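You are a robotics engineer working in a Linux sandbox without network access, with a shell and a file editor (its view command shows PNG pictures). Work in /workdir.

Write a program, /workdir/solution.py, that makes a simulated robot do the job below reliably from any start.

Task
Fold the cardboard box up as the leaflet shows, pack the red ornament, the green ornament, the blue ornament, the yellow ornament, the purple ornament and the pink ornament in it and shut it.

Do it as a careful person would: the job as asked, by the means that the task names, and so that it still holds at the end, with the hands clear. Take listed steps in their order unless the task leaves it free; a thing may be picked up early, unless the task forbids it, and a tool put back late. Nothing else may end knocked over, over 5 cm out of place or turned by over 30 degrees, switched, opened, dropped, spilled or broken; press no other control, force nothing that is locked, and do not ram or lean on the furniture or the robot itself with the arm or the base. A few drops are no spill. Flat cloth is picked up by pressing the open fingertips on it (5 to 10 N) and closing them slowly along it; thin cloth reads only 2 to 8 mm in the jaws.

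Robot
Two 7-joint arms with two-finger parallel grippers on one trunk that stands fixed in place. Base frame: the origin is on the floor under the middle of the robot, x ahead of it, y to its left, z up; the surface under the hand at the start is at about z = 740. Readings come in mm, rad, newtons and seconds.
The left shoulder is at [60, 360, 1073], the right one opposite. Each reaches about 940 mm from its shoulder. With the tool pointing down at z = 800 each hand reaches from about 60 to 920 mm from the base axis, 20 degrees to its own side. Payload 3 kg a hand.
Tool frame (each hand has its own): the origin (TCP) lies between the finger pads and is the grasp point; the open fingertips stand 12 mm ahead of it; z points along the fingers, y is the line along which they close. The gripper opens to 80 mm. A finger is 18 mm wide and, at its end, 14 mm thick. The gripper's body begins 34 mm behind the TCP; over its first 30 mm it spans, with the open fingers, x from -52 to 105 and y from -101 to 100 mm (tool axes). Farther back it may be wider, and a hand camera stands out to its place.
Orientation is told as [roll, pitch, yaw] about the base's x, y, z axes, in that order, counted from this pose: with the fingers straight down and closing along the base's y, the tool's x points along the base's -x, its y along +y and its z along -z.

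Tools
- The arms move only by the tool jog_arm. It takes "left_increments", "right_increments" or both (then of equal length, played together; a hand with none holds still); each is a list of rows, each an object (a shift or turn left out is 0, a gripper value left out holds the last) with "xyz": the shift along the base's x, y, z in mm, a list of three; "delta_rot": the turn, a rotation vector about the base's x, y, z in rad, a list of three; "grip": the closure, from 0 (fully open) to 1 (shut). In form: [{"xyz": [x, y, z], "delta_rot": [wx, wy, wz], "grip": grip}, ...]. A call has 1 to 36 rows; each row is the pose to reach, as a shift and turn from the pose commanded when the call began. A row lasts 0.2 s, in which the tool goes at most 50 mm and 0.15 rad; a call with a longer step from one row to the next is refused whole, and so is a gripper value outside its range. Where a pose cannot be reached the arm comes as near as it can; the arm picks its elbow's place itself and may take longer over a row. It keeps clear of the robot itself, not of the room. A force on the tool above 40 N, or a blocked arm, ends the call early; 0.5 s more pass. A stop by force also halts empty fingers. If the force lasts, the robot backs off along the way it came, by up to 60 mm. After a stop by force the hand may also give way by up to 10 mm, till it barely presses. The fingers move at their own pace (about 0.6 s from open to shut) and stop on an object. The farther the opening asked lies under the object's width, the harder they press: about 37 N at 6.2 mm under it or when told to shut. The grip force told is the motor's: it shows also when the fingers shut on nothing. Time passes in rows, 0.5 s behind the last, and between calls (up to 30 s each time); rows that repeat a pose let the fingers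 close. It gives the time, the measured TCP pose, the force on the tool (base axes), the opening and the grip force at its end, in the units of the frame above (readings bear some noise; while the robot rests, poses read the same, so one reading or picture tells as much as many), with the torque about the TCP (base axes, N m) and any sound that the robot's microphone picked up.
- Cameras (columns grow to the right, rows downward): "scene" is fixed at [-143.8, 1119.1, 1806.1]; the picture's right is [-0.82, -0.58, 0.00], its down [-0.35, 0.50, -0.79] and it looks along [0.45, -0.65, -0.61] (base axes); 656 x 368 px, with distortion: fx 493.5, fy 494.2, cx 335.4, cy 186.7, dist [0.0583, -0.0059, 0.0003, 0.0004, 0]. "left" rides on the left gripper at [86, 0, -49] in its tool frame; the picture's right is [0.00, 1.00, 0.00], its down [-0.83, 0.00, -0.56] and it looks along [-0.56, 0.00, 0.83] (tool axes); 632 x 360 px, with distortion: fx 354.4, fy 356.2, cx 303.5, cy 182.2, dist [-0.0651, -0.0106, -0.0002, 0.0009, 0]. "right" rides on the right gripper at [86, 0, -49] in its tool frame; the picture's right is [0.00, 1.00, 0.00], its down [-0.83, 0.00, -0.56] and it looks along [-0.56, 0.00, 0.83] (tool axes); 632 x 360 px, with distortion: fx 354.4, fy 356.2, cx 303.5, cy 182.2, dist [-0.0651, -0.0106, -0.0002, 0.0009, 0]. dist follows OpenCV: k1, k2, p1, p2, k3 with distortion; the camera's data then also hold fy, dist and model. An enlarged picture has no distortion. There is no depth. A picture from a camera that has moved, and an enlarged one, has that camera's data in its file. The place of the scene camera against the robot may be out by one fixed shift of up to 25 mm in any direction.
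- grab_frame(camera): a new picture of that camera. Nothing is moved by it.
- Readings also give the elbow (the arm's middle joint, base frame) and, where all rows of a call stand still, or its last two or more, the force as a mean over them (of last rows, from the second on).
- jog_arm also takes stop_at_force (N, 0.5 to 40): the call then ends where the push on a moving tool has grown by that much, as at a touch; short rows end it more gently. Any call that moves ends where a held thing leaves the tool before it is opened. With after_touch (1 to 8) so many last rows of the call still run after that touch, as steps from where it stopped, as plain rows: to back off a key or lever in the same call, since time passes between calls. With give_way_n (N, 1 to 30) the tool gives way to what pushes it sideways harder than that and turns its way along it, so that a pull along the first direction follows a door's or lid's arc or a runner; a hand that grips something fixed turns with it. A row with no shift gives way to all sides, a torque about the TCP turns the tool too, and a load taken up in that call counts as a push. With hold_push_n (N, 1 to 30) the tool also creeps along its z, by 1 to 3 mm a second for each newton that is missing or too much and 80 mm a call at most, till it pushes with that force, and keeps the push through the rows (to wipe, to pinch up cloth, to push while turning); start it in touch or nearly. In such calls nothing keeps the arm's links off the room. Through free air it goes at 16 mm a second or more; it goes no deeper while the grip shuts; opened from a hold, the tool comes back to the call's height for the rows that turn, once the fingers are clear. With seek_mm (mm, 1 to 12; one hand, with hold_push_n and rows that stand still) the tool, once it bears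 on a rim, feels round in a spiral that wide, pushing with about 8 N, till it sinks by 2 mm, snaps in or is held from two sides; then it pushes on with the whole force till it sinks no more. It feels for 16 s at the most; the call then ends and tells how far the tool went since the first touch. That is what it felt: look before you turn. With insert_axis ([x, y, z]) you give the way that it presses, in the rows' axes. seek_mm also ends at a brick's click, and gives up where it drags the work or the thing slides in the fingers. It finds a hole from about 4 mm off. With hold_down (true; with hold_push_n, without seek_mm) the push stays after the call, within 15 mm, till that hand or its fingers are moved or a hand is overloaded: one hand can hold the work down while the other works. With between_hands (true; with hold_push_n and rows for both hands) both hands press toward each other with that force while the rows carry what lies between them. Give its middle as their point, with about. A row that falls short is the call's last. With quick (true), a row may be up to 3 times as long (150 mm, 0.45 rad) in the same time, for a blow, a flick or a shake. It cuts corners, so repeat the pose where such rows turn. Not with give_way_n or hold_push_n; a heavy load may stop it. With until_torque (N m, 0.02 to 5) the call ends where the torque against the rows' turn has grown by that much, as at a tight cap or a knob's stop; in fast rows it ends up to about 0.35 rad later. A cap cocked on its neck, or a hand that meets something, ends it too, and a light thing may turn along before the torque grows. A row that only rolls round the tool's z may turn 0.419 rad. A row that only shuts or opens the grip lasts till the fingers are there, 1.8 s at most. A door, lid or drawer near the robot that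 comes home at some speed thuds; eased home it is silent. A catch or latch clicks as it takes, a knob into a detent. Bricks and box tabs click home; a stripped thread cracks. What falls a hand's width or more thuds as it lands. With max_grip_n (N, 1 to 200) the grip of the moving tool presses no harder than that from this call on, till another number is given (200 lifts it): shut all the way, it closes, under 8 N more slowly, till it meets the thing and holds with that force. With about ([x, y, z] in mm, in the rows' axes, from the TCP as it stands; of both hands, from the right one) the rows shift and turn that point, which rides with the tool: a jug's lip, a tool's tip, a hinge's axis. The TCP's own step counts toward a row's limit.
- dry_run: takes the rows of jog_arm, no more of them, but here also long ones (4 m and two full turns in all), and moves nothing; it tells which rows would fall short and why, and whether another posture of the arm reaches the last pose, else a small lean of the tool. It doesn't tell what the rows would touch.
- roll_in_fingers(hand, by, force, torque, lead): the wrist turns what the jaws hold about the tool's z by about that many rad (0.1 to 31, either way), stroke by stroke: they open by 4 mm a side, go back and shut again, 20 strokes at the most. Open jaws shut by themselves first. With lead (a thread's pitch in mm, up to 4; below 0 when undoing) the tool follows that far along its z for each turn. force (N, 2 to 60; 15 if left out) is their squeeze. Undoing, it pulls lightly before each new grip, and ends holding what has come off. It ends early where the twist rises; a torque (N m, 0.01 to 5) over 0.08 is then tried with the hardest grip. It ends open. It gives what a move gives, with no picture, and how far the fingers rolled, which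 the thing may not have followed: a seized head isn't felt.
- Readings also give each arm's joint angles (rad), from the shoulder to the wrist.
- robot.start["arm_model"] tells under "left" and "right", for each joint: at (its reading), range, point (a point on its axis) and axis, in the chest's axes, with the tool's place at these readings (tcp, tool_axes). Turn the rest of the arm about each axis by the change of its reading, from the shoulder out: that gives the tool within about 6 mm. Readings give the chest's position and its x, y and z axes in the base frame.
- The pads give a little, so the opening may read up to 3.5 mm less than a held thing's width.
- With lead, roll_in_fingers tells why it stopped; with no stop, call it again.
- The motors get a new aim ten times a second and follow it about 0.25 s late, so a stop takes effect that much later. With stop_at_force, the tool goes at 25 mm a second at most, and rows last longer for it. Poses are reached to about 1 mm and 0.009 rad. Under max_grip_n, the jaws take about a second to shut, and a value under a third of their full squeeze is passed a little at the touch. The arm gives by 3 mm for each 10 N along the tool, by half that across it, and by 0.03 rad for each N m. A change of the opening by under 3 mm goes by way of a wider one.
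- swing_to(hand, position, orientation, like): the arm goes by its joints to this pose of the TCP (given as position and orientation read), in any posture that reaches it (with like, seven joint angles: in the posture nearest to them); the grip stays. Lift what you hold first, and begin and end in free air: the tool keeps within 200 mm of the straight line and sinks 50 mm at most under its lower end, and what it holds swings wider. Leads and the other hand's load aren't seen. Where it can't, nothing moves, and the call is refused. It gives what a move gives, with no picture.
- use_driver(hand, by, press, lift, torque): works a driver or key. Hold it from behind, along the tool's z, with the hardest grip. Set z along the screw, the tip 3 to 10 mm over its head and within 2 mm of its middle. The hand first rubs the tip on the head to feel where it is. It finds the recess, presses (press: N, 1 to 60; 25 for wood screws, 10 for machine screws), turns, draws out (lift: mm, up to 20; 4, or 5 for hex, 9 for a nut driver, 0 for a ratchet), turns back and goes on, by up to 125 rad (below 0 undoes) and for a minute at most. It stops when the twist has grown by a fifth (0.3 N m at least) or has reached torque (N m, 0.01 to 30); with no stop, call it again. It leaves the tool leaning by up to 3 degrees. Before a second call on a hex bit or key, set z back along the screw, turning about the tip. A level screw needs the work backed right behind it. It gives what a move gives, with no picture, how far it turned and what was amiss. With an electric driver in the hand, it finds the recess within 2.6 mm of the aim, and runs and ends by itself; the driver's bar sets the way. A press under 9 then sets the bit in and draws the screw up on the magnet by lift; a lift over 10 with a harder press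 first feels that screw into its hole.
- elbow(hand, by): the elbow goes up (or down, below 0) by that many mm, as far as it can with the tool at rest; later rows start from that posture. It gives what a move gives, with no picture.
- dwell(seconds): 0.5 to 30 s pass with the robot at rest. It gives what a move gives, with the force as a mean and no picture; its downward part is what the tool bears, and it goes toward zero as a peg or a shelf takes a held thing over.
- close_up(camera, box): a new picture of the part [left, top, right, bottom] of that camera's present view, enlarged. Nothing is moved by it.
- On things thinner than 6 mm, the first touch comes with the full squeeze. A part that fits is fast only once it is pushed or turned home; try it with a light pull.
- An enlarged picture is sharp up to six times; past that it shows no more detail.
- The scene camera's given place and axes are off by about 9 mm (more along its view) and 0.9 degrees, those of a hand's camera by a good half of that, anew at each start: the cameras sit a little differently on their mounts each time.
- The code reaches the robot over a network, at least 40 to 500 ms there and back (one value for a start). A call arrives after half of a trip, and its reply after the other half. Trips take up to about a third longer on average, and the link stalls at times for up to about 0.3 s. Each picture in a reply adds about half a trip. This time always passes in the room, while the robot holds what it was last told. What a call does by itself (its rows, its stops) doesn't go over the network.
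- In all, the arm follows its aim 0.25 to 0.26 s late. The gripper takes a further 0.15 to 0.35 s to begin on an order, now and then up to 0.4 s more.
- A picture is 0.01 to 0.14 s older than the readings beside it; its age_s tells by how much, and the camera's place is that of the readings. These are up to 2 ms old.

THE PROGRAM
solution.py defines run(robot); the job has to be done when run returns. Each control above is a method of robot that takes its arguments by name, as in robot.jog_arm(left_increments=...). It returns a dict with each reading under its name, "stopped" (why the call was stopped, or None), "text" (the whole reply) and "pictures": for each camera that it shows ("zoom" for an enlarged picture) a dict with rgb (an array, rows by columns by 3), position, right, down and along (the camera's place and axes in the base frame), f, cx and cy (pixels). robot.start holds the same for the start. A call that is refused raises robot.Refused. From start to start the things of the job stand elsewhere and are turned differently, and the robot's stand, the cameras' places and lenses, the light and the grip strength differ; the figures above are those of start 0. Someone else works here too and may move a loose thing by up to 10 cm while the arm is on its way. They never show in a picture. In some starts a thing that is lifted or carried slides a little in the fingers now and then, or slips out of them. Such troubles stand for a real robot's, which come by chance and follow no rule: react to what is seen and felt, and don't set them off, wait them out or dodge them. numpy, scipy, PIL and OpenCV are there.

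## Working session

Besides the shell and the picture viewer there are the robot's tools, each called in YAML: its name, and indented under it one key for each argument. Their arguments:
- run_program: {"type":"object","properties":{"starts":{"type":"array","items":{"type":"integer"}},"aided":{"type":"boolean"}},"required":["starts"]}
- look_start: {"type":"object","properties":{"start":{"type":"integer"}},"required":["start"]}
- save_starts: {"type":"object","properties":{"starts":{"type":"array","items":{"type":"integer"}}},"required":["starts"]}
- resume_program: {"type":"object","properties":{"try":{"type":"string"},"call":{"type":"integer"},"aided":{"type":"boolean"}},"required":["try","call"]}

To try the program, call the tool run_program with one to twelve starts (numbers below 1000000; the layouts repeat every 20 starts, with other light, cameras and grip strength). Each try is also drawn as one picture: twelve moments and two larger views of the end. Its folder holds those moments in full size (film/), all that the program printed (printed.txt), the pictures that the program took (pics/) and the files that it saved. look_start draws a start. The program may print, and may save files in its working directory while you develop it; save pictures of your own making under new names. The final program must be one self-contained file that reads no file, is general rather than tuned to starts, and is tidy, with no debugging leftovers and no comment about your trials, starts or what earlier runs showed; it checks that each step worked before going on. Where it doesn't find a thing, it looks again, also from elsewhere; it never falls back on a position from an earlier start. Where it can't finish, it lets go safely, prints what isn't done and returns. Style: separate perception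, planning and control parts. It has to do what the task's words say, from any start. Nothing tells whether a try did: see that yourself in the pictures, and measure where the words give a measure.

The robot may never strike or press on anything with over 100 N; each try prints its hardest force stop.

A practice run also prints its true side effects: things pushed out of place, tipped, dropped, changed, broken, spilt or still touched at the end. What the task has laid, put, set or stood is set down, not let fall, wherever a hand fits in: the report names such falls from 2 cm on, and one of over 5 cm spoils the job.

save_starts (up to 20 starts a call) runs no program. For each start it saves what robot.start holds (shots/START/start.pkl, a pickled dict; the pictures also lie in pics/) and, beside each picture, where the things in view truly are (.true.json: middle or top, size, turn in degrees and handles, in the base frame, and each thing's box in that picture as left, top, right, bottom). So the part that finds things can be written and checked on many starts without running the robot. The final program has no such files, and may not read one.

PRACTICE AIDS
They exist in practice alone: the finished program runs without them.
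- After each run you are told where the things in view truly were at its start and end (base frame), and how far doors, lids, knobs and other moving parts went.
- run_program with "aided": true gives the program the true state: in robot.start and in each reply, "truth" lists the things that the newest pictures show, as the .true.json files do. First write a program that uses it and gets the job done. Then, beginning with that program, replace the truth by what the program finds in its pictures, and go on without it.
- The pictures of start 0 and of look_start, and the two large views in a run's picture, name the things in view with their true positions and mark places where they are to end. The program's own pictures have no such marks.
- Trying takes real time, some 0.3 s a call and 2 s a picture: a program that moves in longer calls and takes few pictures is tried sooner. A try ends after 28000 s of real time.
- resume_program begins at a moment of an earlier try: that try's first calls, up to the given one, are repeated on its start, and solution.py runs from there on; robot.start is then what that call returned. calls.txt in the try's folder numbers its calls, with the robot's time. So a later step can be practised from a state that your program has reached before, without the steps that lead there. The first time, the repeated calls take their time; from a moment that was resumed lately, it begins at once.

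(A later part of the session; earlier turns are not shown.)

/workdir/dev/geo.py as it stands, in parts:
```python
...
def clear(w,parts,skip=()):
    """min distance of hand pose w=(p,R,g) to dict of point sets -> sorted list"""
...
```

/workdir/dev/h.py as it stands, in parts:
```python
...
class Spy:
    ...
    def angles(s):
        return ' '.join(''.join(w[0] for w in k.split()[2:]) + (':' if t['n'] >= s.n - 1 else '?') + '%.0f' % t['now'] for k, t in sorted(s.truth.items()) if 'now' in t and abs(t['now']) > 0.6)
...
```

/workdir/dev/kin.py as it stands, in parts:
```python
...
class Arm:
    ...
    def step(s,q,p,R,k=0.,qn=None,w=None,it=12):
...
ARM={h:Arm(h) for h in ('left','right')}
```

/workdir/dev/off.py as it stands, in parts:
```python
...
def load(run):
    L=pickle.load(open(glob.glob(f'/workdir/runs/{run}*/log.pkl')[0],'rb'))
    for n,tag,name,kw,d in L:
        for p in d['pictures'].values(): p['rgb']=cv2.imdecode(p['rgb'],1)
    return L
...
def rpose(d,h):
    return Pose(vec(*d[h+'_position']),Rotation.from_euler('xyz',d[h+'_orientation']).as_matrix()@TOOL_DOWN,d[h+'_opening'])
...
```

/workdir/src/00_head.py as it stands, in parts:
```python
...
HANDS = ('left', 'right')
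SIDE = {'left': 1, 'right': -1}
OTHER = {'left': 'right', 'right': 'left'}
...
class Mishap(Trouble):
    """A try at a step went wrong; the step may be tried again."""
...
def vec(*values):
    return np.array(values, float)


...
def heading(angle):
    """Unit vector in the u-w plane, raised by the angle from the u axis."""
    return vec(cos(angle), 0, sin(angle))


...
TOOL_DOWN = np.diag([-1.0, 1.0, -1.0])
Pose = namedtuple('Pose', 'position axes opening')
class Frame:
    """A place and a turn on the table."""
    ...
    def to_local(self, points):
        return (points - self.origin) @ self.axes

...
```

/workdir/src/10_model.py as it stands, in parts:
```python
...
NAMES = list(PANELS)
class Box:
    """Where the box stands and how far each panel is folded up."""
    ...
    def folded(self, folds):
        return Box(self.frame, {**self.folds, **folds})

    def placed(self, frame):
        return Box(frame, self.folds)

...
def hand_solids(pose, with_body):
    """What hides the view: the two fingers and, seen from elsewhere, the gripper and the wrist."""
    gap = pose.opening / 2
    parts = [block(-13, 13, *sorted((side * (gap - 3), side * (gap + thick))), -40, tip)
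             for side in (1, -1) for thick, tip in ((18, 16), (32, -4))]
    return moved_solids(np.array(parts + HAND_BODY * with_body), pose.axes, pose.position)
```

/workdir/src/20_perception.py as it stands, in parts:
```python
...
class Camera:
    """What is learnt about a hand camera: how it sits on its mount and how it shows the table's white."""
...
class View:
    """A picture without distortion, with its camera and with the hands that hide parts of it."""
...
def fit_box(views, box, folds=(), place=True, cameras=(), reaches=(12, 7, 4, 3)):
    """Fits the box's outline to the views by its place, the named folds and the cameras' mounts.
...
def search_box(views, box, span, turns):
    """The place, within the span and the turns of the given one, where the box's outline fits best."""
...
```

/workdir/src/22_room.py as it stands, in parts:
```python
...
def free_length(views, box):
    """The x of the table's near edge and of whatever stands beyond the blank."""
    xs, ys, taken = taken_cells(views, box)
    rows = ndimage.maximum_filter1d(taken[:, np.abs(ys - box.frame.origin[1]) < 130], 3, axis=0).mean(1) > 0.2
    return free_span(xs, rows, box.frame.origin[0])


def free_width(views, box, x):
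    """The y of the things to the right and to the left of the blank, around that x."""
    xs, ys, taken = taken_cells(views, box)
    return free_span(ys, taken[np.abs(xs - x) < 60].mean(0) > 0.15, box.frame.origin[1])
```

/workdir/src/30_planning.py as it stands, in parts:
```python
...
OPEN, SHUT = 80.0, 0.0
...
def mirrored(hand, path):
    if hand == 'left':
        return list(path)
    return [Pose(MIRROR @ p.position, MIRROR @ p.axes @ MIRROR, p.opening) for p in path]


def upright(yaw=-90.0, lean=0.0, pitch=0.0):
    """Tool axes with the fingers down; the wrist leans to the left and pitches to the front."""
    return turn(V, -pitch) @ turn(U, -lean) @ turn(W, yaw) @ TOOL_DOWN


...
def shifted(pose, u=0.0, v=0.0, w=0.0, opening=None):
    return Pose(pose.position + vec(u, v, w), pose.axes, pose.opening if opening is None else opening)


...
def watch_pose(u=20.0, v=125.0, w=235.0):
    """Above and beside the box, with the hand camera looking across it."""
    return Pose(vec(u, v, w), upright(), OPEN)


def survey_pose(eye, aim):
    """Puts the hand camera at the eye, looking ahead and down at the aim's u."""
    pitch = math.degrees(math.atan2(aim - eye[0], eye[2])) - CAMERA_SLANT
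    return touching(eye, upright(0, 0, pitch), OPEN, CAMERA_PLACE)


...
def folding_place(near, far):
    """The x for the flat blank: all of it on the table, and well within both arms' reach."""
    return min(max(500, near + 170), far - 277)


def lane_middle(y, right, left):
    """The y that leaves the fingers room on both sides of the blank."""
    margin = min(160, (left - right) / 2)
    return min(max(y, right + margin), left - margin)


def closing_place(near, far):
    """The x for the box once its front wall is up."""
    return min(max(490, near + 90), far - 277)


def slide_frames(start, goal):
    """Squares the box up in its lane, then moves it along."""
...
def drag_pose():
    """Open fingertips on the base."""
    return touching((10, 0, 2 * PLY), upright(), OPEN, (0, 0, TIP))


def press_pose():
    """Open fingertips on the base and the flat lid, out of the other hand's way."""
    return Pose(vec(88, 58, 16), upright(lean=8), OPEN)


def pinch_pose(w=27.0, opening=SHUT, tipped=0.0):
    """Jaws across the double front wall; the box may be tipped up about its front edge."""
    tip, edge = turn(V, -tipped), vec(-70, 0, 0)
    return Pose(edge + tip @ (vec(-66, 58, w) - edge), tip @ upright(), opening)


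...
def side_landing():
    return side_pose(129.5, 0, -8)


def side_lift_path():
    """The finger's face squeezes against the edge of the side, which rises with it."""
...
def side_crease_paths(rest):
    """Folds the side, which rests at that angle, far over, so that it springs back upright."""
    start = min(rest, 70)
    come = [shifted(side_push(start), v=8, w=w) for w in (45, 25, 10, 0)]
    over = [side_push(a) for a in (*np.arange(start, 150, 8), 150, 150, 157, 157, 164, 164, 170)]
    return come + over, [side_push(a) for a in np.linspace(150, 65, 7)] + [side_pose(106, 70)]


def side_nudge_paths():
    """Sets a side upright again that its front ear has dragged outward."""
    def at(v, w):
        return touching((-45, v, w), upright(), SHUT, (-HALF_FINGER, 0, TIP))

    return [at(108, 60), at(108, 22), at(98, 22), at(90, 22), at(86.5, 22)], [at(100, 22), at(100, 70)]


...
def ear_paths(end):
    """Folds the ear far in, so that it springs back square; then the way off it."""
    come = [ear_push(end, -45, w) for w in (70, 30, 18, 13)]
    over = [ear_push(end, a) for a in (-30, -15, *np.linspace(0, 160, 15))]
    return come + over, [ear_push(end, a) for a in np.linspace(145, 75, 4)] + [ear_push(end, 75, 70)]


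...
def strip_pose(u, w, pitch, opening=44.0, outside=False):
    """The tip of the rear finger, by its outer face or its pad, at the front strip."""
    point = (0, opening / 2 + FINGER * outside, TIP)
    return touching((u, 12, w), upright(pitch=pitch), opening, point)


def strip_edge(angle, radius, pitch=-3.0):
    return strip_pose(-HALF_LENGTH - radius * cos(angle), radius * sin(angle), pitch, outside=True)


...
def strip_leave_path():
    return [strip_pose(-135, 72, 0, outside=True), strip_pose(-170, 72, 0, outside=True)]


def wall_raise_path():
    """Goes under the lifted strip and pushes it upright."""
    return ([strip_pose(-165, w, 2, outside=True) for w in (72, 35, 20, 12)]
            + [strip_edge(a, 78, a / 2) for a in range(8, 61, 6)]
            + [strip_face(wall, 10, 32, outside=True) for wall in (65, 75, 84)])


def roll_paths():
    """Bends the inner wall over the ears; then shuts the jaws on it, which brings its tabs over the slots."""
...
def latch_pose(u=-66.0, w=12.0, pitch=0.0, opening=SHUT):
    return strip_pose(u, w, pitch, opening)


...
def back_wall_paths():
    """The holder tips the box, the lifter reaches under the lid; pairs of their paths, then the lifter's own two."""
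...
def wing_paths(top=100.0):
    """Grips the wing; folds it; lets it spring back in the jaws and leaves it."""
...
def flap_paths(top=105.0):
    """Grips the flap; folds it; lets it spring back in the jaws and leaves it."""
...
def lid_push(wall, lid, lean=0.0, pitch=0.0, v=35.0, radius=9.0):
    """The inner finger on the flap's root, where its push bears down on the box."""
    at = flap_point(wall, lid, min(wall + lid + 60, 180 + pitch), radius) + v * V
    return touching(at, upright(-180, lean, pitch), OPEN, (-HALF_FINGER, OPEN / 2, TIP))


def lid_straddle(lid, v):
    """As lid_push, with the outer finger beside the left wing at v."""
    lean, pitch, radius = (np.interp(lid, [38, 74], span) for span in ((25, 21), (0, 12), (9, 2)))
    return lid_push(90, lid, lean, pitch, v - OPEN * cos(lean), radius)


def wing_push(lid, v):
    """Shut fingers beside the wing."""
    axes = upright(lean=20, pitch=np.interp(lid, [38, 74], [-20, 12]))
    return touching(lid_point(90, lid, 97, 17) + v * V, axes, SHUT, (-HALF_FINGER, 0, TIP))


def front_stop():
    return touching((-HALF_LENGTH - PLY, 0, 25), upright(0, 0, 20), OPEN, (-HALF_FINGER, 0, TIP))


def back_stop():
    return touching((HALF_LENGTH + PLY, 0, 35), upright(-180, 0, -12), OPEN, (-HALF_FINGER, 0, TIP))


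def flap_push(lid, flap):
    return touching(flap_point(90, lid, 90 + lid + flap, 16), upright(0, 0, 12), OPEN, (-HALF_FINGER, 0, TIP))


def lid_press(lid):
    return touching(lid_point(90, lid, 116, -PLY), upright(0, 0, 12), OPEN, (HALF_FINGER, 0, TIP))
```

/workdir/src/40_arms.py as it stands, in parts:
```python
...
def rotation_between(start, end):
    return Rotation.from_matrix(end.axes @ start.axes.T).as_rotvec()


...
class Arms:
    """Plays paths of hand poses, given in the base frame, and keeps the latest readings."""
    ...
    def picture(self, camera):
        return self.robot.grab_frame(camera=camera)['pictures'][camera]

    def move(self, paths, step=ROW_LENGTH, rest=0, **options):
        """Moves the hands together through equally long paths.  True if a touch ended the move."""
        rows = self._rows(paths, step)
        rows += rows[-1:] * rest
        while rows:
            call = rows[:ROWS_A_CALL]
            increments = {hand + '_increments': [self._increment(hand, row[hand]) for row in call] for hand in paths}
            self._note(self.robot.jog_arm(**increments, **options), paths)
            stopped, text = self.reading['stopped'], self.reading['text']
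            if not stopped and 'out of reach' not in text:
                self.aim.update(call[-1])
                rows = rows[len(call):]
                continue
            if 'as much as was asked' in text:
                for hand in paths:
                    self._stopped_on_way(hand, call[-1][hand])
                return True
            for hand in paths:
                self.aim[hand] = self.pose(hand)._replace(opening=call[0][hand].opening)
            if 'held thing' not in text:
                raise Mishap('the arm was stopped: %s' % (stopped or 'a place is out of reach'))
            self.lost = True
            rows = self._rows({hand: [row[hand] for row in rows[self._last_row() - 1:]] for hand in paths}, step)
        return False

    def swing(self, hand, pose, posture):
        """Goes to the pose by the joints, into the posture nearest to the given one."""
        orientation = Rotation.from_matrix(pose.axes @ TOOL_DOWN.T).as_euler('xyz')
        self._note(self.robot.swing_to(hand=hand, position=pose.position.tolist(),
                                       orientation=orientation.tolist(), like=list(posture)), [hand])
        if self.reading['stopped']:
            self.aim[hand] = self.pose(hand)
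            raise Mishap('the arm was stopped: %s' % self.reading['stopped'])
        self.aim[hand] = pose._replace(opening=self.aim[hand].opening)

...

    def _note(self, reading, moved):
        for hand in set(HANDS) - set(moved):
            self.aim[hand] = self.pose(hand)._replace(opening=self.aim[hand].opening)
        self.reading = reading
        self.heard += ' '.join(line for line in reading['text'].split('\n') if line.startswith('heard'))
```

```bash
cd /workdir && python3 - <<'E'
import re
s=open('src/40_arms.py').read()
s=s.replace("""    def _note(self, reading, moved):
        for hand in set(HANDS) - set(moved):
            self.aim[hand] = self.pose(hand)._replace(opening=self.aim[hand].opening)
        self.reading = reading
""","""    def _note(self, reading):
        self.reading = reading
""")
s=s.replace("self._note(self.robot.jog_arm(**increments, **options), paths)","self._note(self.robot.jog_arm(**increments, **options))")
s=s.replace("orientation=orientation.tolist(), like=list(posture)), [hand])","orientation=orientation.tolist(), like=list(posture)))")
open('src/40_arms.py','w').write(s)

s=open('src/30_planning.py').read()
s+='''

def lid_raise_paths(wall):
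    """The stop's and the pusher's way to the box; then the pusher's, which brings the lid half over."""
    come = ([shifted(front_stop(), u=-15, w=w) for w in (85, 30, 5)] + [shifted(front_stop(), u=-1)],
            [shifted(lid_push(wall, 0), u=15, w=w) for w in (70, 30, 10, 0)])
    over = ([lid_push(*at) for at in zip(np.linspace(wall, 82, 7), np.linspace(0, 6, 7))]
            + [lid_push(*at) for at in ((88, 8), (90, 13), (90, 13), (90, 19, 5), (90, 24, 11), (90, 29, 17),
                                        (90, 34, 22), (90, 38, 25))])
    return come, over


def stop_to_wing_path():
    return [shifted(front_stop(), u=-15), shifted(front_stop(), u=-40, w=35), Pose(vec(-110, 110, 110), upright(-45), SHUT),
            Pose(vec(-50, 150, 120), upright(), SHUT), wing_push(38, 112)]


def wings_in_paths():
    """Pairs of paths: both hands squeeze the wings; lower the lid by them; and let go."""
    def both(places):
        return [lid_straddle(*at) for at in places], [wing_push(*at) for at in places]

    squeeze = both([(38, v) for v in (104, 98, 92, 87, 83, 80, 78.5, 78.5, 80)])
    lower = both([(lid, 80) for lid in (42, 46, 50, 50, 55, 60, 60, 65, 70, 74)])
    straddler, pusher = both([(74, 84), (74, 90), (74, 90)])
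    leave = (straddler + [shifted(straddler[-1], w=w) for w in (5, 10, 20, 30, 50)],
             pusher + [wing_push(74, v) for v in (95, 100, 110, 120, 125)])
    return squeeze, lower, leave


def flap_tuck_paths(lid):
    """The stop's and the pusher's way to the box; then the pusher's, which puts the flap behind the front wall."""
    first = flap_push(lid, 54)
    come = ([Pose(vec(100, 60, 150), back_stop().axes, OPEN), shifted(back_stop(), u=6, w=55), shifted(back_stop(), u=6),
             back_stop()],
            [Pose(vec(-120, 60, 150), first.axes, OPEN), shifted(first, u=-30, w=40), shifted(first, u=-30),
             shifted(first, u=-20)])
    bend = ([shifted(first, u=u) for u in (-15, -10, -5, 0)] + [flap_push(lid, a) for a in (65, 75, 85, 85)]
            + [shifted(flap_push(lid, 95), u=4)] + [shifted(flap_push(lid, 105), u=6.5)] * 3)
    last = flap_push(79.5, 103)
    lower = [shifted(flap_push(a, 103), u=6.5) for a in (*np.linspace(lid, 79.5, 4)[1:], 79.5)]
    return come, bend + lower + [shifted(last, u=-2), shifted(last, u=-12), shifted(last, u=-14, w=30)]


def back_stop_leave_path():
    return [shifted(back_stop(), u=10), shifted(back_stop(), u=15, w=55), Pose(vec(100, 200, 180), upright(-120), OPEN)]


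def lid_shut_paths():
    """Presses the lid home; then the way off it."""
    return ([shifted(lid_press(79), w=15)] + [lid_press(lid) for lid in (79, 82, 85, 88, 90, 91)],
            [shifted(lid_press(90), w=w) for w in (10, 60)])
'''
open('src/30_planning.py','w').write(s)
E
cat > src/50_bench.py <<'E'


# ======================================================================================
# Control: hands and eyes at the box
# ======================================================================================

POSTURE = {'left': (0, 0, 0, 2.3, 0, 0.8, -1.5), 'right': (0, 0, 0, 2.3, 0, 0.8, 1.5)}
CLEAR_HEIGHT = 130.0                            # above this the fingers pass over the box


class Bench:
    """Moves the hands along paths in the box frame, holds the box and keeps track of it by sight."""

    def __init__(self, robot):
        self.arms = Arms(robot)
        self.cameras = {hand: Camera() for hand in HANDS}
        self.box = Box(Frame(500, 140, 0))
        self.holder, self.pinching = None, False

    # ---- Moving

    def move(self, paths, rest=1, frame=None, **options):
        """Plays paths that are laid out for the left hand; a shorter one waits at its end."""
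        count = max(len(path) for path in paths.values())
        frame = frame or self.box.frame
        return self.arms.move({hand: frame.path(mirrored(hand, path + path[-1:] * (count - len(path))))
                               for hand, path in paths.items()}, rest=rest, **options)

    def local(self, hand, pose):
        """A pose of the base frame as the paths tell it."""
        frame = self.box.frame
        return mirrored(hand, [Pose(frame.to_local(pose.position), frame.axes.T @ pose.axes, pose.opening)])[0]

    def aim(self, hand):
        return self.local(hand, self.arms.aim[hand])

    def pose(self, hand):
        return self.local(hand, self.arms.pose(hand))

    def force(self, hand):
        return self.arms.force(hand) @ self.box.frame.axes * (1, SIDE[hand], 1)

    def stand_by(self, *hands, pose=None):
        """Lifts the hands clear and brings them, in their usual posture, to where they see the box."""
        pose = pose or watch_pose()
        rise = {hand: max(CLEAR_HEIGHT - self.aim(hand).position[2], 0) for hand in hands}
        self.move({hand: [shifted(self.aim(hand), w=rise[hand]), pose] for hand in hands}, rest=0)
        for hand in hands:
            self.arms.swing(hand, self.box.frame.path(mirrored(hand, [pose]))[0], POSTURE[hand])

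    # ---- Looking

    def view(self, hand):
        solids = np.concatenate([hand_solids(self.arms.pose(other), other != hand) for other in HANDS])
        return View(self.arms.picture(hand), self.cameras[hand], solids)

    def look(self, hands, expected=None):
        """Finds the box anew, with the folds that are expected to have changed."""
        views = [self.view(hand) for hand in hands]
        self.box = self.box.folded(expected or {})
        self.box, found = fit_box(views, self.box, tuple(expected or ()))
        return views

    def hover(self, paths):
        """Brings the hands over the box and makes sure that it is still there."""
        self.move(paths)
        for hand in paths:
            self.view(hand)

    # ---- Holding

    def press(self, hand):
        """Holds the blank down."""
        pose = press_pose()
        self.hover({hand: [shifted(pose, w=60)]})
        self.move({hand: [shifted(pose, w=w) for w in (35, 20, 10, 6)]}, rest=0)
        if not self.move({hand: [shifted(pose, w=-6)]}, step=3, rest=0, stop_at_force=4):
            raise Mishap('the holding hand did not meet the card')
        self.holder, self.pinching = hand, False
        self.move({hand: [self.aim(hand)]}, rest=4, hold_push_n=24, hold_down=True, insert_axis=[0, 0, -1])

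    def pinch(self, hand):
        """Holds the box by its double front wall."""
        self.hover({hand: [pinch_pose(110, 40)]})
        self.move({hand: [pinch_pose(50, 40)]}, rest=0)
        self.move({hand: [pinch_pose(opening=40)]}, step=12)
        self.holder, self.pinching = hand, True
        self.move({hand: [pinch_pose()]})
        if not 4 < self.pose(hand).opening < 13:
            raise Mishap('the fingers missed the front wall')

    def release(self):
        """The holding hand lets go and rises clear."""
        hand, self.holder = self.holder, None
        if hand:
            pose = self.aim(hand)
            if self.pinching:
                pose = pose._replace(opening=40)
                self.move({hand: [pose]})
            self.move({hand: [shifted(pose, w=75)]}, rest=0)

    def land(self, poses):
        """Sets fingertips on the table beside the card."""
        self.move({hand: [shifted(pose, w=w) for w in (30, 12, 8)] for hand, pose in poses.items()}, rest=0)
        self.move({hand: [shifted(pose, w=-1)] for hand, pose in poses.items()}, step=4)
E
cat > src/60_job.py <<'E'


# ======================================================================================
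# Control: the job, step by step
# ======================================================================================

SIDES = tuple(hand + ' side' for hand in HANDS)


class Job(Bench):
    """The steps of the leaflet.  Each one checks its outcome and raises Mishap if it is to be tried again."""

    def need(self, fold, low, high=360):
        if not low <= self.box.folds[fold] <= high:
            raise Mishap('the %s stands at %.0f degrees' % (fold, self.box.folds[fold]))

    def survey(self):
        """Finds the blank, learns how the cameras sit and measures the free room round the blank."""
        self.arms.move({'left': Frame(215, 140, 0).path([survey_pose((0, 0, 460), 310)])}, rest=1)
        views = [self.view('left')]
        box = search_box(views, Box(Frame(500, 140, 0)), 240, 44)
        box, found = fit_box(views, box, cameras=[self.cameras['left']], reaches=(14, 10, 7, 4))
        if found < 0.6:
            raise Mishap('the blank is not in sight')
        for pose in (survey_pose((-110, 165, 400), 50), watch_pose()):
            self.move({hand: [pose] for hand in HANDS}, frame=Frame(*box.frame.origin[:2], 0))
            views += [self.view(hand) for hand in HANDS]
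        self.box, found = fit_box(views, box, cameras=list(self.cameras.values()))
        if found < 0.6:
            raise Mishap('the blank is not where it was')
        near, far = free_length(views, self.box)
        x = folding_place(near, far)
        y = lane_middle(self.box.frame.origin[1], *free_width(views[1:3], self.box, x))
        self.folding_frame, self.closing_frame = Frame(x, y, 0), Frame(closing_place(near, far), y, 0)

    def lies_at(self, goal):
        return np.linalg.norm(self.box.frame.origin - goal.origin) < 7 and abs(self.box.frame.angle - goal.angle) < 4

    def square_up(self):
        """Slides the blank to where both hands have room round it."""
        if self.lies_at(self.folding_frame):
            return
        pose = drag_pose()
        self.hover({'left': [shifted(pose, w=70)]})
        self.move({'left': [shifted(pose, w=w) for w in (35, 15, 6)]}, rest=0)
        if not self.move({'left': [shifted(pose, w=-6)]}, step=3, rest=0, stop_at_force=3):
            raise Mishap('the fingers did not meet the card')
        pose = self.aim('left')
        path = [frame.path([pose])[0] for frame in slide_frames(self.box.frame, self.folding_frame)]
        self.arms.move({'left': [self.arms.aim['left']] * 2 + path}, rest=1, hold_push_n=7, insert_axis=[0, 0, -1])
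        self.box = self.box.placed(self.folding_frame)
        self.stand_by(*HANDS)
        self.look(HANDS)
        if not self.lies_at(self.folding_frame):
            raise Mishap('the blank did not come along')

    def lift_sides(self):
        self.hover({hand: [shifted(side_landing(), w=90)] for hand in HANDS})
        self.land({hand: side_landing() for hand in HANDS})
        self.move({hand: side_lift_path() for hand in HANDS})
        self.stand_by(*HANDS)
        self.look(HANDS, dict.fromkeys(SIDES, 35))
        for side in SIDES:
            self.need(side, 18)

    def crease_sides(self):
        over, back = side_crease_paths(min(self.box.folds[side] for side in SIDES))
        self.hover({hand: [shifted(over[0], w=25)] for hand in HANDS})
        self.move({hand: over for hand in HANDS}, rest=18)
        self.move({hand: back for hand in HANDS}, rest=0)
        self.stand_by(*HANDS)
        self.look(HANDS, {**dict.fromkeys(SIDES, 89), **{hand + ' front ear': -20 for hand in HANDS},
                          **{hand + ' back ear': -20 for hand in HANDS}})
        for side in SIDES:
            self.need(side, 82)

    def hold(self, hand, pinching):
        """Makes this hand the holder, the other one standing by."""
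        if self.holder != hand:
            if self.holder:
                self.release()
                self.stand_by(OTHER[hand])
                self.look(HANDS)
            self.pinch(hand) if pinching else self.press(hand)

    def fold_ear(self, hand, end):
        ear = '%s %s ear' % (hand, 'front' if end < 0 else 'back')
        self.hold(OTHER[hand], pinching=end > 0)
        over, back = ear_paths(end)
        self.move({hand: [shifted(over[0], w=50)] + over}, rest=22)
        self.move({hand: back}, rest=0)
        if end < 0:
            push, leave = side_nudge_paths()
            self.move({hand: push}, rest=6)
            self.move({hand: leave}, rest=0)
        self.stand_by(hand)
        self.look([hand], {ear: 92, hand + ' side': 89})
        self.need(ear, 80)

    def lift_front(self):
        hand = 'right'
        self.hold('left', pinching=False)
        start = strip_pose(-157, 0, -3, outside=True)
        self.move({hand: [shifted(start, w=130), shifted(start, w=70)]}, rest=0)
        self.land({hand: start})
        self.move({hand: [strip_pose(-147.5, -0.8, -3, outside=True)]}, step=3)
        radius = 78.5
        for low, high in ((0, 8), (8, 18), (18, 30), (30, 43), (43, 56)):
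            self.move({hand: [strip_edge(a, radius) for a in np.linspace(low, high, 4)[1:]]}, rest=2)
            radius += np.clip((self.force(hand) @ heading(180 - high) - 4.8) * 0.45, -2, 2)
        self.move({hand: strip_leave_path()}, rest=0)
        self.stand_by(hand, pose=watch_pose(-70))
        self.look([hand], {'front wall': 25, 'wall top': 2})
        self.need('front wall', 14)

    def roll_front(self):
        hand = 'right'
        self.hold('left', pinching=False)
        raising, (bend, down) = wall_raise_path(), roll_paths()
        self.move({hand: [shifted(raising[0], w=60)] + raising})
        self.move({hand: bend})
        self.release()
        self.move({'left': [watch_pose(60, 160, 150)]}, rest=0)
        self.view('left')
        self.arms.heard = ''
        self.move({hand: down}, rest=0)
        self.move({hand: [latch_pose(-50, 13, -8, 27)]}, step=4)
        self.move({hand: [latch_pose(-62, 12, -8)]}, step=4, rest=3)
        self.move({hand: [latch_pose(pitch=-3), latch_pose()]}, rest=2)
        self.move({hand: [latch_pose()]}, rest=3, max_grip_n=6)
        self.move({hand: [latch_pose(w=7)]}, step=2, rest=3)
        self.move({hand: [latch_pose(-46, 11, 0, 40)]}, max_grip_n=200)
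        self.stand_by(*HANDS)
        self.box = self.box.folded({'front wall': 90, 'wall top': 90, 'inner wall': 90})
        self.look(HANDS, {'inner wall': 90})
        if self.arms.heard.count('click') < 2:
            raise Mishap('the tabs did not click home')

    def draw_near(self):
        """Slides the box to where the hands reach all round it."""
        self.hold('right', pinching=True)
        if not self.lies_at(self.closing_frame):
            frames = slide_frames(self.box.frame, self.closing_frame)
            self.arms.move({'right': [frame.path(mirrored('right', [pinch_pose()]))[0] for frame in frames]}, rest=1)
            self.box = self.box.placed(self.closing_frame)
            self.stand_by('left')
        self.look(['left'])

    def raise_back(self):
        self.hold('left', pinching=True)
        tipping, lowering, up, down = back_wall_paths()
        self.move(dict(zip(HANDS, tipping)))
        self.move(dict(zip(HANDS, lowering)))
        self.move({'right': up}, rest=20)
        self.move({'right': down}, rest=0)
        self.stand_by('right')
        self.look(['right'], {'back wall': 44, 'lid': 3})
        self.need('back wall', 33)

    def bend_by_grip(self, hand, fold, paths):
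        self.hold(OTHER[hand], pinching=True)
        grip, bend, leave = paths
        self.move({hand: grip}, rest=3)
        if not 0.8 < self.pose(hand).opening < 6:
            print('opening', self.pose(hand).opening)
        self.move({hand: bend}, rest=3)
        self.move({hand: leave}, rest=0)
        self.stand_by(hand)
        self.look([hand], {fold: 52, 'back wall': 44})
        self.need(fold, 38)
E
cat > dev/t.py <<'E'


# ---- dev: folds from the truth, with the estimate printed beside it
def tname(n): return 'cardboard box ' + n.replace(' wing', ' lid wing').replace('flap', 'lid flap')
class DevJob(Job):
    def __init__(s, robot):
        super().__init__(robot); s.spy = robot
    def look(s, hands, expected=None):
        views = [s.view(h) for h in hands]
        s.spy.r.grab_frame  # no extra call
        T = s.spy.truth; folds = dict(expected or {})
        for n in NAMES:
            t = T.get(tname(n))
            if t and t['n'] > s.spy.n - len(hands): folds[n] = t['now']
        s.box = s.box.folded(folds)
        s.box, found = fit_box(views, s.box)
        B = s.spy.box(); print('%5.0f %s look %s found %.2f err %s %.1f | %s' % (s.arms.reading['clock'], s.spy.tag, ''.join(h[0] for h in hands), found, B.to_local(s.box.frame.origin)[:2], s.box.frame.angle - B.angle, s.spy.angles()))
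        return views
    def do(s, name, *a):
        s.spy.tag = ' '.join([name] + [str(x) for x in a if isinstance(x, (str, int))]); getattr(s, name)(*a)
E
cat > dev/d3.py <<'E'
def main(robot):
    J = DevJob(robot)
    for st in (('survey',), ('square_up',), ('lift_sides',), ('crease_sides',), ('fold_ear', 'left', -1), ('fold_ear', 'right', -1), ('lift_front',), ('roll_front',), ('draw_near',),
               ('fold_ear', 'left', 1), ('fold_ear', 'right', 1), ('raise_back',), ('bend_by_grip', 'right', 'right wing', wing_paths()), ('bend_by_grip', 'left', 'left wing', wing_paths()), ('bend_by_grip', 'left', 'flap', flap_paths())):
        J.do(*st)
E
./mk2 dev/t.py dev/d3.py && echo ok
```

```text
ok
```

```bash
cd /workdir && cat > dev/fake.py <<'E'
"""offline kinematic stand-in (dev only)"""
exec(open('/workdir/dev/off.py').read()); exec(open('/workdir/dev/kin.py').read())
ST=pickle.load(open('/workdir/shots/0/start.pkl','rb'))
class Fake:
    class Refused(Exception): pass
    def __init__(s):
        s.start=ST; s.q={h:np.array(ST[h+'_joint angles']) for h in HANDS}; s.cmd={h:rpose(ST,h) for h in HANDS}; s.t=0; s.tag=''; s.worst={}; s.trace=[]; s.calls=0
    def note(s,h,err):
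        a=ARM[h]; m=np.minimum(s.q[h]-a.lo,a.hi-s.q[h]); k=m.argmin(); w=s.worst.setdefault((s.tag,h[0]),[9,0,0])
        if m[k]<w[0]: w[:2]=round(m[k],2),k+1
        w[2]=max(w[2],round(err*1000,1))
    def reading(s,text='',stopped=None):
        r={'clock':s.t,'text':text+'\nheard: click, click','stopped':stopped}
        for h in HANDS:
            c=s.cmd[h]; r[h+'_position']=list(c.position); r[h+'_orientation']=list(Rotation.from_matrix(c.axes@TOOL_DOWN.T).as_euler('xyz')); r[h+'_opening']=max(c.opening,5); r[h+'_wrist_force']=[0,0,0]
        return r
    def jog_arm(s,left_increments=None,right_increments=None,**o):
        base=dict(s.cmd); R={'left':left_increments,'right':right_increments}; R={h:r for h,r in R.items() if r}; s.calls+=1
        for k in range(len(next(iter(R.values())))):
            for h,rows in R.items():
                r=rows[k]; p=Pose(base[h].position+r['xyz'],Rotation.from_rotvec(r['delta_rot']).as_matrix()@base[h].axes,80*(1-r['grip']))
                assert np.linalg.norm(p.position-s.cmd[h].position)<=50 and np.linalg.norm(rotation_between(p,s.cmd[h]))<=.15
                s.cmd[h]=p; s.q[h],e=ARM[h].step(s.q[h],p.position,p.axes); s.note(h,e)
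            s.t+=.2; s.trace.append((s.tag,dict(s.cmd),dict(s.q)))
        s.t+=.8
        return s.reading('as much as was asked','touch') if 'stop_at_force' in o else s.reading()
    def swing_to(s,hand,position,orientation,like):
        p=Pose(vec(*position),Rotation.from_euler('xyz',orientation).as_matrix()@TOOL_DOWN,s.cmd[hand].opening)
        s.q[hand],e=ARM[hand].step(np.array(like,float),p.position,p.axes,it=40); s.cmd[hand]=p; s.note(hand,e); s.t+=1.8; s.calls+=1
        return s.reading()
class FakeJob(Job):
    def view(s,hand): pass
    def look(s,hands,expected=None): s.box=s.box.folded(expected or {})
    def do(s,name,*a):
        s.arms.robot.tag=' '.join([name]+[str(x) for x in a if isinstance(x,(str,int))]); getattr(s,name)(*a)
STEPS=(('square_up',), ('lift_sides',), ('crease_sides',), ('fold_ear', 'left', -1), ('fold_ear', 'right', -1), ('lift_front',), ('roll_front',), ('draw_near',),
               ('fold_ear', 'left', 1), ('fold_ear', 'right', 1), ('raise_back',), ('bend_by_grip', 'right', 'right wing', wing_paths()), ('bend_by_grip', 'left', 'left wing', wing_paths()), ('bend_by_grip', 'left', 'flap', flap_paths()))
def trial(x,y,xc,steps=STEPS):
    F=Fake(); J=FakeJob(F); J.box=Box(Frame(x+20,y,12)); J.folding_frame=Frame(x,y,0); J.closing_frame=Frame(xc,y,0)
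    J.stand_by(*HANDS)
    for st in steps: J.do(*st)
    print(x,y,'t',round(F.t),'calls',F.calls,{k:v for k,v in F.worst.items() if v[0]<.15 or v[2]>.5})
    return F
E
python3 - <<'E'
exec(open('/workdir/dev/fake.py').read())
for x,y,xc in ((400,106,400),(400,161,400),(500,140,490),(583,161,503),(583,106,503)): trial(x,y,xc)
E
```

```text
400 106 t 302 calls 126 {('', 'r'): [np.float64(0.58), np.int64(7), np.float64(2403.9)], ('square_up', 'r'): [np.float64(0.58), np.int64(7), np.float64(2604.6)], ('fold_ear left -1', 'l'): [np.float64(0.03), np.int64(6), np.float64(109.3)], ('fold_ear right 1', 'l'): [np.float64(0.11), np.int64(4), np.float64(0.1)], ('raise_back', 'l'): [np.float64(0.09), np.int64(4), 0], ('bend_by_grip left left wing', 'l'): [np.float64(0.12), np.int64(4), np.float64(0.1)]}
400 161 t 302 calls 126 {('', 'r'): [np.float64(0.58), np.int64(7), np.float64(2202.0)], ('square_up', 'r'): [np.float64(0.58), np.int64(7), np.float64(2389.7)], ('lift_sides', 'l'): [np.float64(0.14), np.int64(4), np.float64(0.1)], ('crease_sides', 'l'): [np.float64(0.14), np.int64(4), np.float64(0.1)], ('fold_ear left -1', 'l'): [np.float64(0.0), np.int64(7), np.float64(112.0)], ('fold_ear right 1', 'l'): [np.float64(0.03), np.int64(4), 0], ('raise_back', 'l'): [np.float64(0.0), np.int64(6), 0], ('bend_by_grip left left wing', 'l'): [np.float64(0.04), np.int64(4), np.float64(0.1)]}
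500 140 t 306 calls 129 {('', 'r'): [np.float64(0.58), np.int64(7), np.float64(1902.5)], ('square_up', 'r'): [np.float64(0.58), np.int64(7), np.float64(2102.4)], ('fold_ear left -1', 'l'): [np.float64(0.04), np.int64(6), np.float64(144.2)], ('bend_by_grip left flap', 'l'): [np.float64(0.01), np.int64(6), np.float64(44.8)]}
583 161 t 308 calls 129 {('', 'r'): [np.float64(0.53), np.int64(6), np.float64(808.7)], ('square_up', 'r'): [np.float64(0.53), np.int64(6), np.float64(875.7)], ('bend_by_grip left flap', 'l'): [np.float64(0.02), np.int64(6), np.float64(47.8)]}
583 106 t 308 calls 129 {('', 'r'): [np.float64(0.3), np.int64(7), np.float64(663.5)], ('square_up', 'r'): [np.float64(0.09), np.int64(7), np.float64(663.5)], ('bend_by_grip left flap', 'l'): [np.float64(0.0), np.int64(6), np.float64(15.5)]}
```

```bash
cd /workdir && grep swing runs/062*/printed.txt; python3 - <<'E'
exec(open('/workdir/dev/fake.py').read())
for h in HANDS:
    print(ARM[h].lo,ARM[h].hi)
    for q7 in (-1.5,1.5):
        p,R,_,_=ARM[h].fk(vec(0,0,0,2.3,0,.8,q7)); print(h,q7,p,np.degrees(Rotation.from_matrix(R@TOOL_DOWN.T).as_euler('xyz')))
L=load('060_start') if glob.glob('runs/060*/log.pkl') and 0 else None
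L=load('061_start0'); print(L[-1][4].keys()); 
for l in L:
    if 'left_joint angles' in l[4]: print(l[1],l[4]['left_joint angles'],l[4]['right_joint angles'])
E
```

```text
swing [-0.2 -0.1 -0.2] [0.255, -0.157, -0.065, 2.522, -0.012, 0.778, -1.372]
swing [-0.2  0.   0.3]
[-2.86 -1.73 -2.86  0.1  -2.86 -0.58 -3.65] [2.86 1.73 2.86 3.04 2.86 3.12 2.08]
left -1.5 [580.37 360.03 991.57] [  2.38  -0.17 -85.94]
left 1.5 [580.37 360.01 991.57] [-2.38 -0.17 85.95]
[-2.86 -1.73 -2.86  0.1  -2.86 -0.58 -3.65] [2.86 1.73 2.86 3.04 2.86 3.12 2.08]
right -1.5 [ 580.43 -360.09  991.54] [-2.39 -0.18 85.93]
right 1.5 [ 580.43 -360.09  991.54] [  2.39  -0.16 -85.96]
dict_keys(['stopped', 'text', 'taken', 'truth', 'pictures'])
 [0.215, -0.106, 0.08, 2.454, 0.012, 0.792, 0.286] [0.087, -0.026, 0.019, 2.264, 0.0, 0.902, 0.106]
overview [0.408, -0.782, 0.255, 2.541, 0.182, 1.368, 0.553] [0.087, -0.026, 0.019, 2.265, 0.0, 0.902, 0.106]
survey [0.197, -0.257, -0.072, 2.309, 0.009, 1.302, 0.129] [0.347, 0.065, 0.295, 1.963, 0.115, 1.293, 0.602]
watch [0.33, -0.059, -0.129, 2.412, -0.009, 0.789, -1.367] [0.3, 0.29, 0.393, 1.969, -0.145, 0.908, -0.806]
watch2 [0.351, -0.012, -0.099, 2.194, 0.0, 0.96, -1.321] [0.335, 0.389, 0.391, 1.677, -0.166, 1.108, -0.798]
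```

```bash
cd /workdir && sed -i "s/^POSTURE = .*/POSTURE = (0, 0, 0, 2.3, 0, 0.8, -1.5)          # joint angles with the elbow up and the camera outward/; s/POSTURE\[hand\]/POSTURE/" src/50_bench.py && sed -i 's/w\[:2\]=round(m\[k\],2),k+1/w[:2]=round(float(m[k]),2),int(k+1)/; s/round(err\*1000,1)/round(float(err)*1000,1)/' dev/fake.py && python3 - <<'E'
exec(open('/workdir/dev/fake.py').read())
for x,y,xc in ((400,106,400),(400,161,400),(583,161,503),(583,106,503),(500,140,490)): F=trial(x,y,xc)
for tag in ('fold_ear left -1','bend_by_grip left flap'):
  T=[t for t in F.trace if t[0]==tag]
  for t in T[::4]:
    p=t[1]['left']; print(tag[:4],p.position.round(),np.degrees(Rotation.from_matrix(p.axes@TOOL_DOWN.T).as_euler('xyz')).round(),t[2]['left'])
E
```

```text
400 106 t 302 calls 126 {('fold_ear left -1', 'l'): [0.03, 6, 109.3], ('fold_ear right 1', 'l'): [0.11, 4, 0.1], ('raise_back', 'l'): [0.09, 4, 0], ('bend_by_grip left left wing', 'l'): [0.12, 4, 0.1]}
400 161 t 302 calls 126 {('lift_sides', 'l'): [0.14, 4, 0.1], ('crease_sides', 'l'): [0.14, 4, 0.1], ('fold_ear left -1', 'l'): [0.0, 7, 112.0], ('fold_ear right 1', 'l'): [0.03, 4, 0], ('raise_back', 'l'): [0.0, 6, 0], ('bend_by_grip left left wing', 'l'): [0.04, 4, 0.1]}
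583 161 t 308 calls 129 {('bend_by_grip left flap', 'l'): [0.02, 6, 47.8]}
583 106 t 308 calls 129 {('bend_by_grip left flap', 'l'): [0.0, 6, 15.5]}
500 140 t 306 calls 129 {('fold_ear left -1', 'l'): [0.04, 6, 144.2], ('bend_by_grip left flap', 'l'): [0.01, 6, 44.8]}
fold [520. 265. 975.] [  0.   0. -90.] [ 0.1  -0.1   0.1   2.45  0.01  0.78 -1.38]
fold [520. 265. 975.] [  0.   0. -90.] [ 0.1  -0.1   0.1   2.45  0.01  0.78 -1.38]
fold [520. 265. 975.] [  0.   0. -90.] [ 0.1  -0.1   0.1   2.45  0.01  0.78 -1.38]
fold [520. 265. 975.] [  0.   0. -90.] [ 0.1  -0.1   0.1   2.45  0.01  0.78 -1.38]
fold [520. 265. 975.] [  0.   0. -90.] [ 0.1  -0.1   0.1   2.45  0.01  0.78 -1.38]
fold [455. 269. 923.] [  0.  -4. -90.] [ 0.13 -0.17  0.09  2.7   0.13  0.59 -1.46]
fold [390. 273. 821.] [  0.  -7. -90.] [ 0.28  0.04  0.05  2.89  0.58  0.21 -1.81]
fold [390. 264. 764.] [  0.  -9. -90.] [ 0.14  0.31  0.28  2.76  1.08  0.06 -2.25]
fold [386. 226. 762.] [  4.  -9. -90.] [-0.02  0.4   0.57  2.67  1.49 -0.11 -2.57]
fold [402. 200. 762.] [  9.  -4. -90.] [ 0.5   0.45  0.17  2.47  2.08 -0.13 -3.03]
fold [425. 200. 763.] [  9.   0. -90.] [ 0.3   0.53  0.35  2.36  2.08 -0.3  -3.09]
fold [445. 208. 764.] [  3.   0. -90.] [-0.06  0.68  0.62  2.19  2.2  -0.51 -3.41]
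fold [445. 208. 764.] [  3.   0. -90.] [-0.06  0.68  0.62  2.19  2.2  -0.51 -3.41]
fold [445. 208. 764.] [  3.   0. -90.] [-0.06  0.68  0.62  2.19  2.2  -0.51 -3.41]
fold [445. 208. 764.] [  3.   0. -90.] [-0.06  0.68  0.62  2.19  2.2  -0.51 -3.41]
fold [445. 208. 764.] [  3.   0. -90.] [-0.06  0.68  0.62  2.19  2.2  -0.51 -3.41]
fold [445. 208. 764.] [  3.   0. -90.] [-0.06  0.68  0.62  2.19  2.2  -0.51 -3.41]
fold [428. 200. 763.] [  9.   0. -90.] [ 0.22  0.55  0.41  2.34  2.07 -0.33 -3.12]
fold [407. 199. 819.] [ 10.  -3. -90.] [-0.1   0.41  0.76  2.45  2.12 -0.39 -3.16]
fold [455. 247. 774.] [  0.   0. -90.] [-0.24  0.72  0.72  2.24  2.13 -0.54 -3.43]
fold [455. 236. 774.] [  0.   0. -90.] [-0.2   0.72  0.71  2.23  2.15 -0.54 -3.43]
fold [455. 236. 774.] [  0.   0. -90.] [-0.2   0.72  0.71  2.23  2.15 -0.54 -3.43]
fold [455. 249. 846.] [  0.   0. -90.] [-0.33  0.58  0.84  2.36  2.2  -0.54 -3.43]
fold [520. 265. 975.] [  0.   0. -90.] [-0.46  0.49  0.98  2.42  2.22 -0.54 -3.43]
bend [545. 255. 968.] [ -5.   0. -90.] [ 0.11  0.03  0.1   2.3   0.02  0.9  -1.38]
bend [687. 215. 941.] [-25.   0. -90.] [ 0.13  0.71  0.1   1.32  0.02  1.54 -1.36]
bend [607. 185. 923.] [-23.   0. -90.] [ 0.16  0.47  0.13  1.76  0.05  1.3  -1.31]
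bend [635. 185. 911.] [-23.   0. -90.] [ 0.16  0.57  0.13  1.64  0.04  1.32 -1.31]
bend [634. 185. 911.] [-16.   0. -90.] [ 0.17  0.49  0.12  1.77  0.02  1.16 -1.3 ]
bend [629. 185. 910.] [ 10.   0. -90.] [ 0.24  0.3   0.06  2.18 -0.15  0.5  -1.15]
bend [641. 185. 897.] [ 31.   0. -90.] [ 0.63  0.37 -0.42  2.29 -0.71 -0.01 -0.59]
bend [656. 185. 878.] [ 50.  -0. -90.] [ 1.22  0.85 -0.99  2.34 -0.29 -0.55 -0.55]
bend [663. 185. 866.] [ 60.  -0. -90.] [ 1.21  0.89 -0.98  2.23 -0.09 -0.55 -0.69]
bend [657. 185. 878.] [ 48.   0. -90.] [ 1.03  0.67 -0.73  2.34  0.   -0.47 -0.98]
bend [661. 185. 881.] [ 31.   0. -90.] [ 0.7   0.46 -0.43  2.25 -0.21 -0.04 -1.  ]
bend [667. 185. 884.] [ 14.   0. -90.] [ 0.38  0.43 -0.1   2.08 -0.07  0.41 -1.21]
bend [661. 185. 908.] [ 14.   0. -90.] [ 0.39  0.37 -0.1   2.11 -0.08  0.45 -1.21]
bend [582. 225. 954.] [  7.   0. -90.] [ 0.36  0.09 -0.1   2.32 -0.04  0.62 -1.28]
```

```bash
cd /workdir && cat > /tmp/a.py <<'E'
exec(open('/workdir/dev/fake.py').read())
P=Frame(470,140,0).path([watch_pose()])[0]
out={}
for j3 in (-1.0,-.6,-.3,.3,.6,1.0):
    w=np.ones(7); w[2]=0
    q,e=ARM['left'].step(vec(-j3,0,j3,2.3,0,.8,-1.5),P.position,P.axes,w=w,it=60); out[j3]=q.round(1)
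    print(j3,q,e,'elbow',ARM['left'].fk(q)[3][3].round())
import io,contextlib
for j3 in (-1.0,-.6,.6,1.0):
    POSTURE=tuple(out[j3]); print('==',j3,POSTURE)
    for x,y,xc in ((400,161,400),(450,120,450),(500,140,490),(583,106,503)): F=trial(x,y,xc)
E
time python3 /tmp/a.py | sed 's/np.float64//g; s/bend_by_grip //g; s/fold_//g'
```

```text
-1.0 [ 1.21 -0.32 -1.    2.53 -0.37  0.82 -1.08] 5.2120553812773495e-05 elbow [ 104.  439. 1387.]
-0.6 [ 0.81 -0.22 -0.6   2.54 -0.17  0.78 -1.23] 4.2005436910130813e-07 elbow [  93.  393. 1396.]
-0.3 [ 0.51 -0.19 -0.3   2.55 -0.08  0.78 -1.29] 2.934762235327071e-07 elbow [  88.  372. 1398.]
0.3 [-0.08 -0.19  0.3   2.55  0.08  0.78 -1.41] 6.944593258708665e-07 elbow [  80.  337. 1398.]
0.6 [-0.38 -0.22  0.6   2.54  0.17  0.78 -1.48] 1.8570421457208048e-06 elbow [  76.  316. 1396.]
1.0 [-0.78 -0.32  1.    2.53  0.37  0.82 -1.63] 9.049230243363127e-09 elbow [  67.  270. 1387.]
== -1.0 ((1.2), (-0.3), (-1.0), (2.5), (-0.4), (0.8), (-1.1))
400 161 t 302 calls 126 {('lift_sides', 'l'): [0.14, 4, 0.1], ('ear left -1', 'l'): [0.01, 4, 29.4], ('ear right -1', 'l'): [0.08, 1, 0.1], ('ear left 1', 'l'): [0.09, 1, 0.1], ('ear right 1', 'l'): [0.04, 4, 0.1], ('left left wing', 'l'): [0.03, 1, 123.1], ('left flap', 'l'): [0.0, 6, 83.0]}
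450 120 t 302 calls 126 {('ear left -1', 'l'): [0.01, 1, 13.6], ('raise_back', 'l'): [0.2, 6, 23.6], ('left flap', 'l'): [0.0, 6, 46.1]}
500 140 t 306 calls 129 {('ear left -1', 'l'): [0.06, 4, 68.6], ('raise_back', 'l'): [0.22, 6, 22.5], ('left flap', 'l'): [0.01, 6, 64.3]}
583 106 t 308 calls 129 {('left flap', 'l'): [0.0, 6, 32.7]}
== -0.6 ((0.8), (-0.2), (-0.6), (2.5), (-0.2), (0.8), (-1.2))
400 161 t 302 calls 126 {('lift_sides', 'l'): [0.14, 4, 0.1], ('ear left -1', 'l'): [0.01, 4, 28.9], ('ear right 1', 'l'): [0.03, 4, 0.1], ('raise_back', 'l'): [0.04, 4, 27.3], ('left left wing', 'l'): [0.04, 4, 0.1], ('left flap', 'l'): [0.01, 6, 79.5]}
450 120 t 302 calls 126 {('ear left -1', 'l'): [0.03, 4, 36.7], ('left flap', 'l'): [0.02, 6, 65.6]}
500 140 t 306 calls 129 {('ear left -1', 'l'): [0.11, 4, 0.1], ('left flap', 'l'): [0.01, 6, 63.4]}
583 106 t 308 calls 129 {('left flap', 'l'): [0.0, 6, 37.2]}
== 0.6 ((-0.4), (-0.2), (0.6), (2.5), (0.2), (0.8), (-1.5))
400 161 t 302 calls 126 {('crease_sides', 'l'): [0.14, 4, 0.1], ('ear left -1', 'l'): [0.02, 4, 29.8], ('ear right 1', 'l'): [0.04, 4, 0.1], ('left left wing', 'l'): [0.04, 4, 0.1]}
450 120 t 302 calls 126 {('ear left -1', 'l'): [0.0, 6, 114.6]}
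500 140 t 306 calls 129 {('ear left -1', 'l'): [0.13, 4, 0.1]}
583 106 t 308 calls 129 {}
== 1.0 ((-0.8), (-0.3), (1.0), (2.5), (0.4), (0.8), (-1.6))
400 161 t 302 calls 126 {('lift_sides', 'l'): [0.02, 3, 0.1], ('ear left -1', 'l'): [0.02, 4, 30.1], ('ear right 1', 'l'): [0.02, 4, 42.3], ('raise_back', 'l'): [0.02, 4, 53.3], ('left left wing', 'l'): [0.05, 3, 196.4]}
450 120 t 302 calls 126 {('ear left -1', 'l'): [0.04, 4, 0.1], ('raise_back', 'l'): [0.01, 3, 0.1]}
500 140 t 306 calls 129 {('ear left -1', 'l'): [0.13, 4, 0.1]}
583 106 t 308 calls 129 {}
real	0m12.391s
user	0m12.427s
sys	0m0.042s
```

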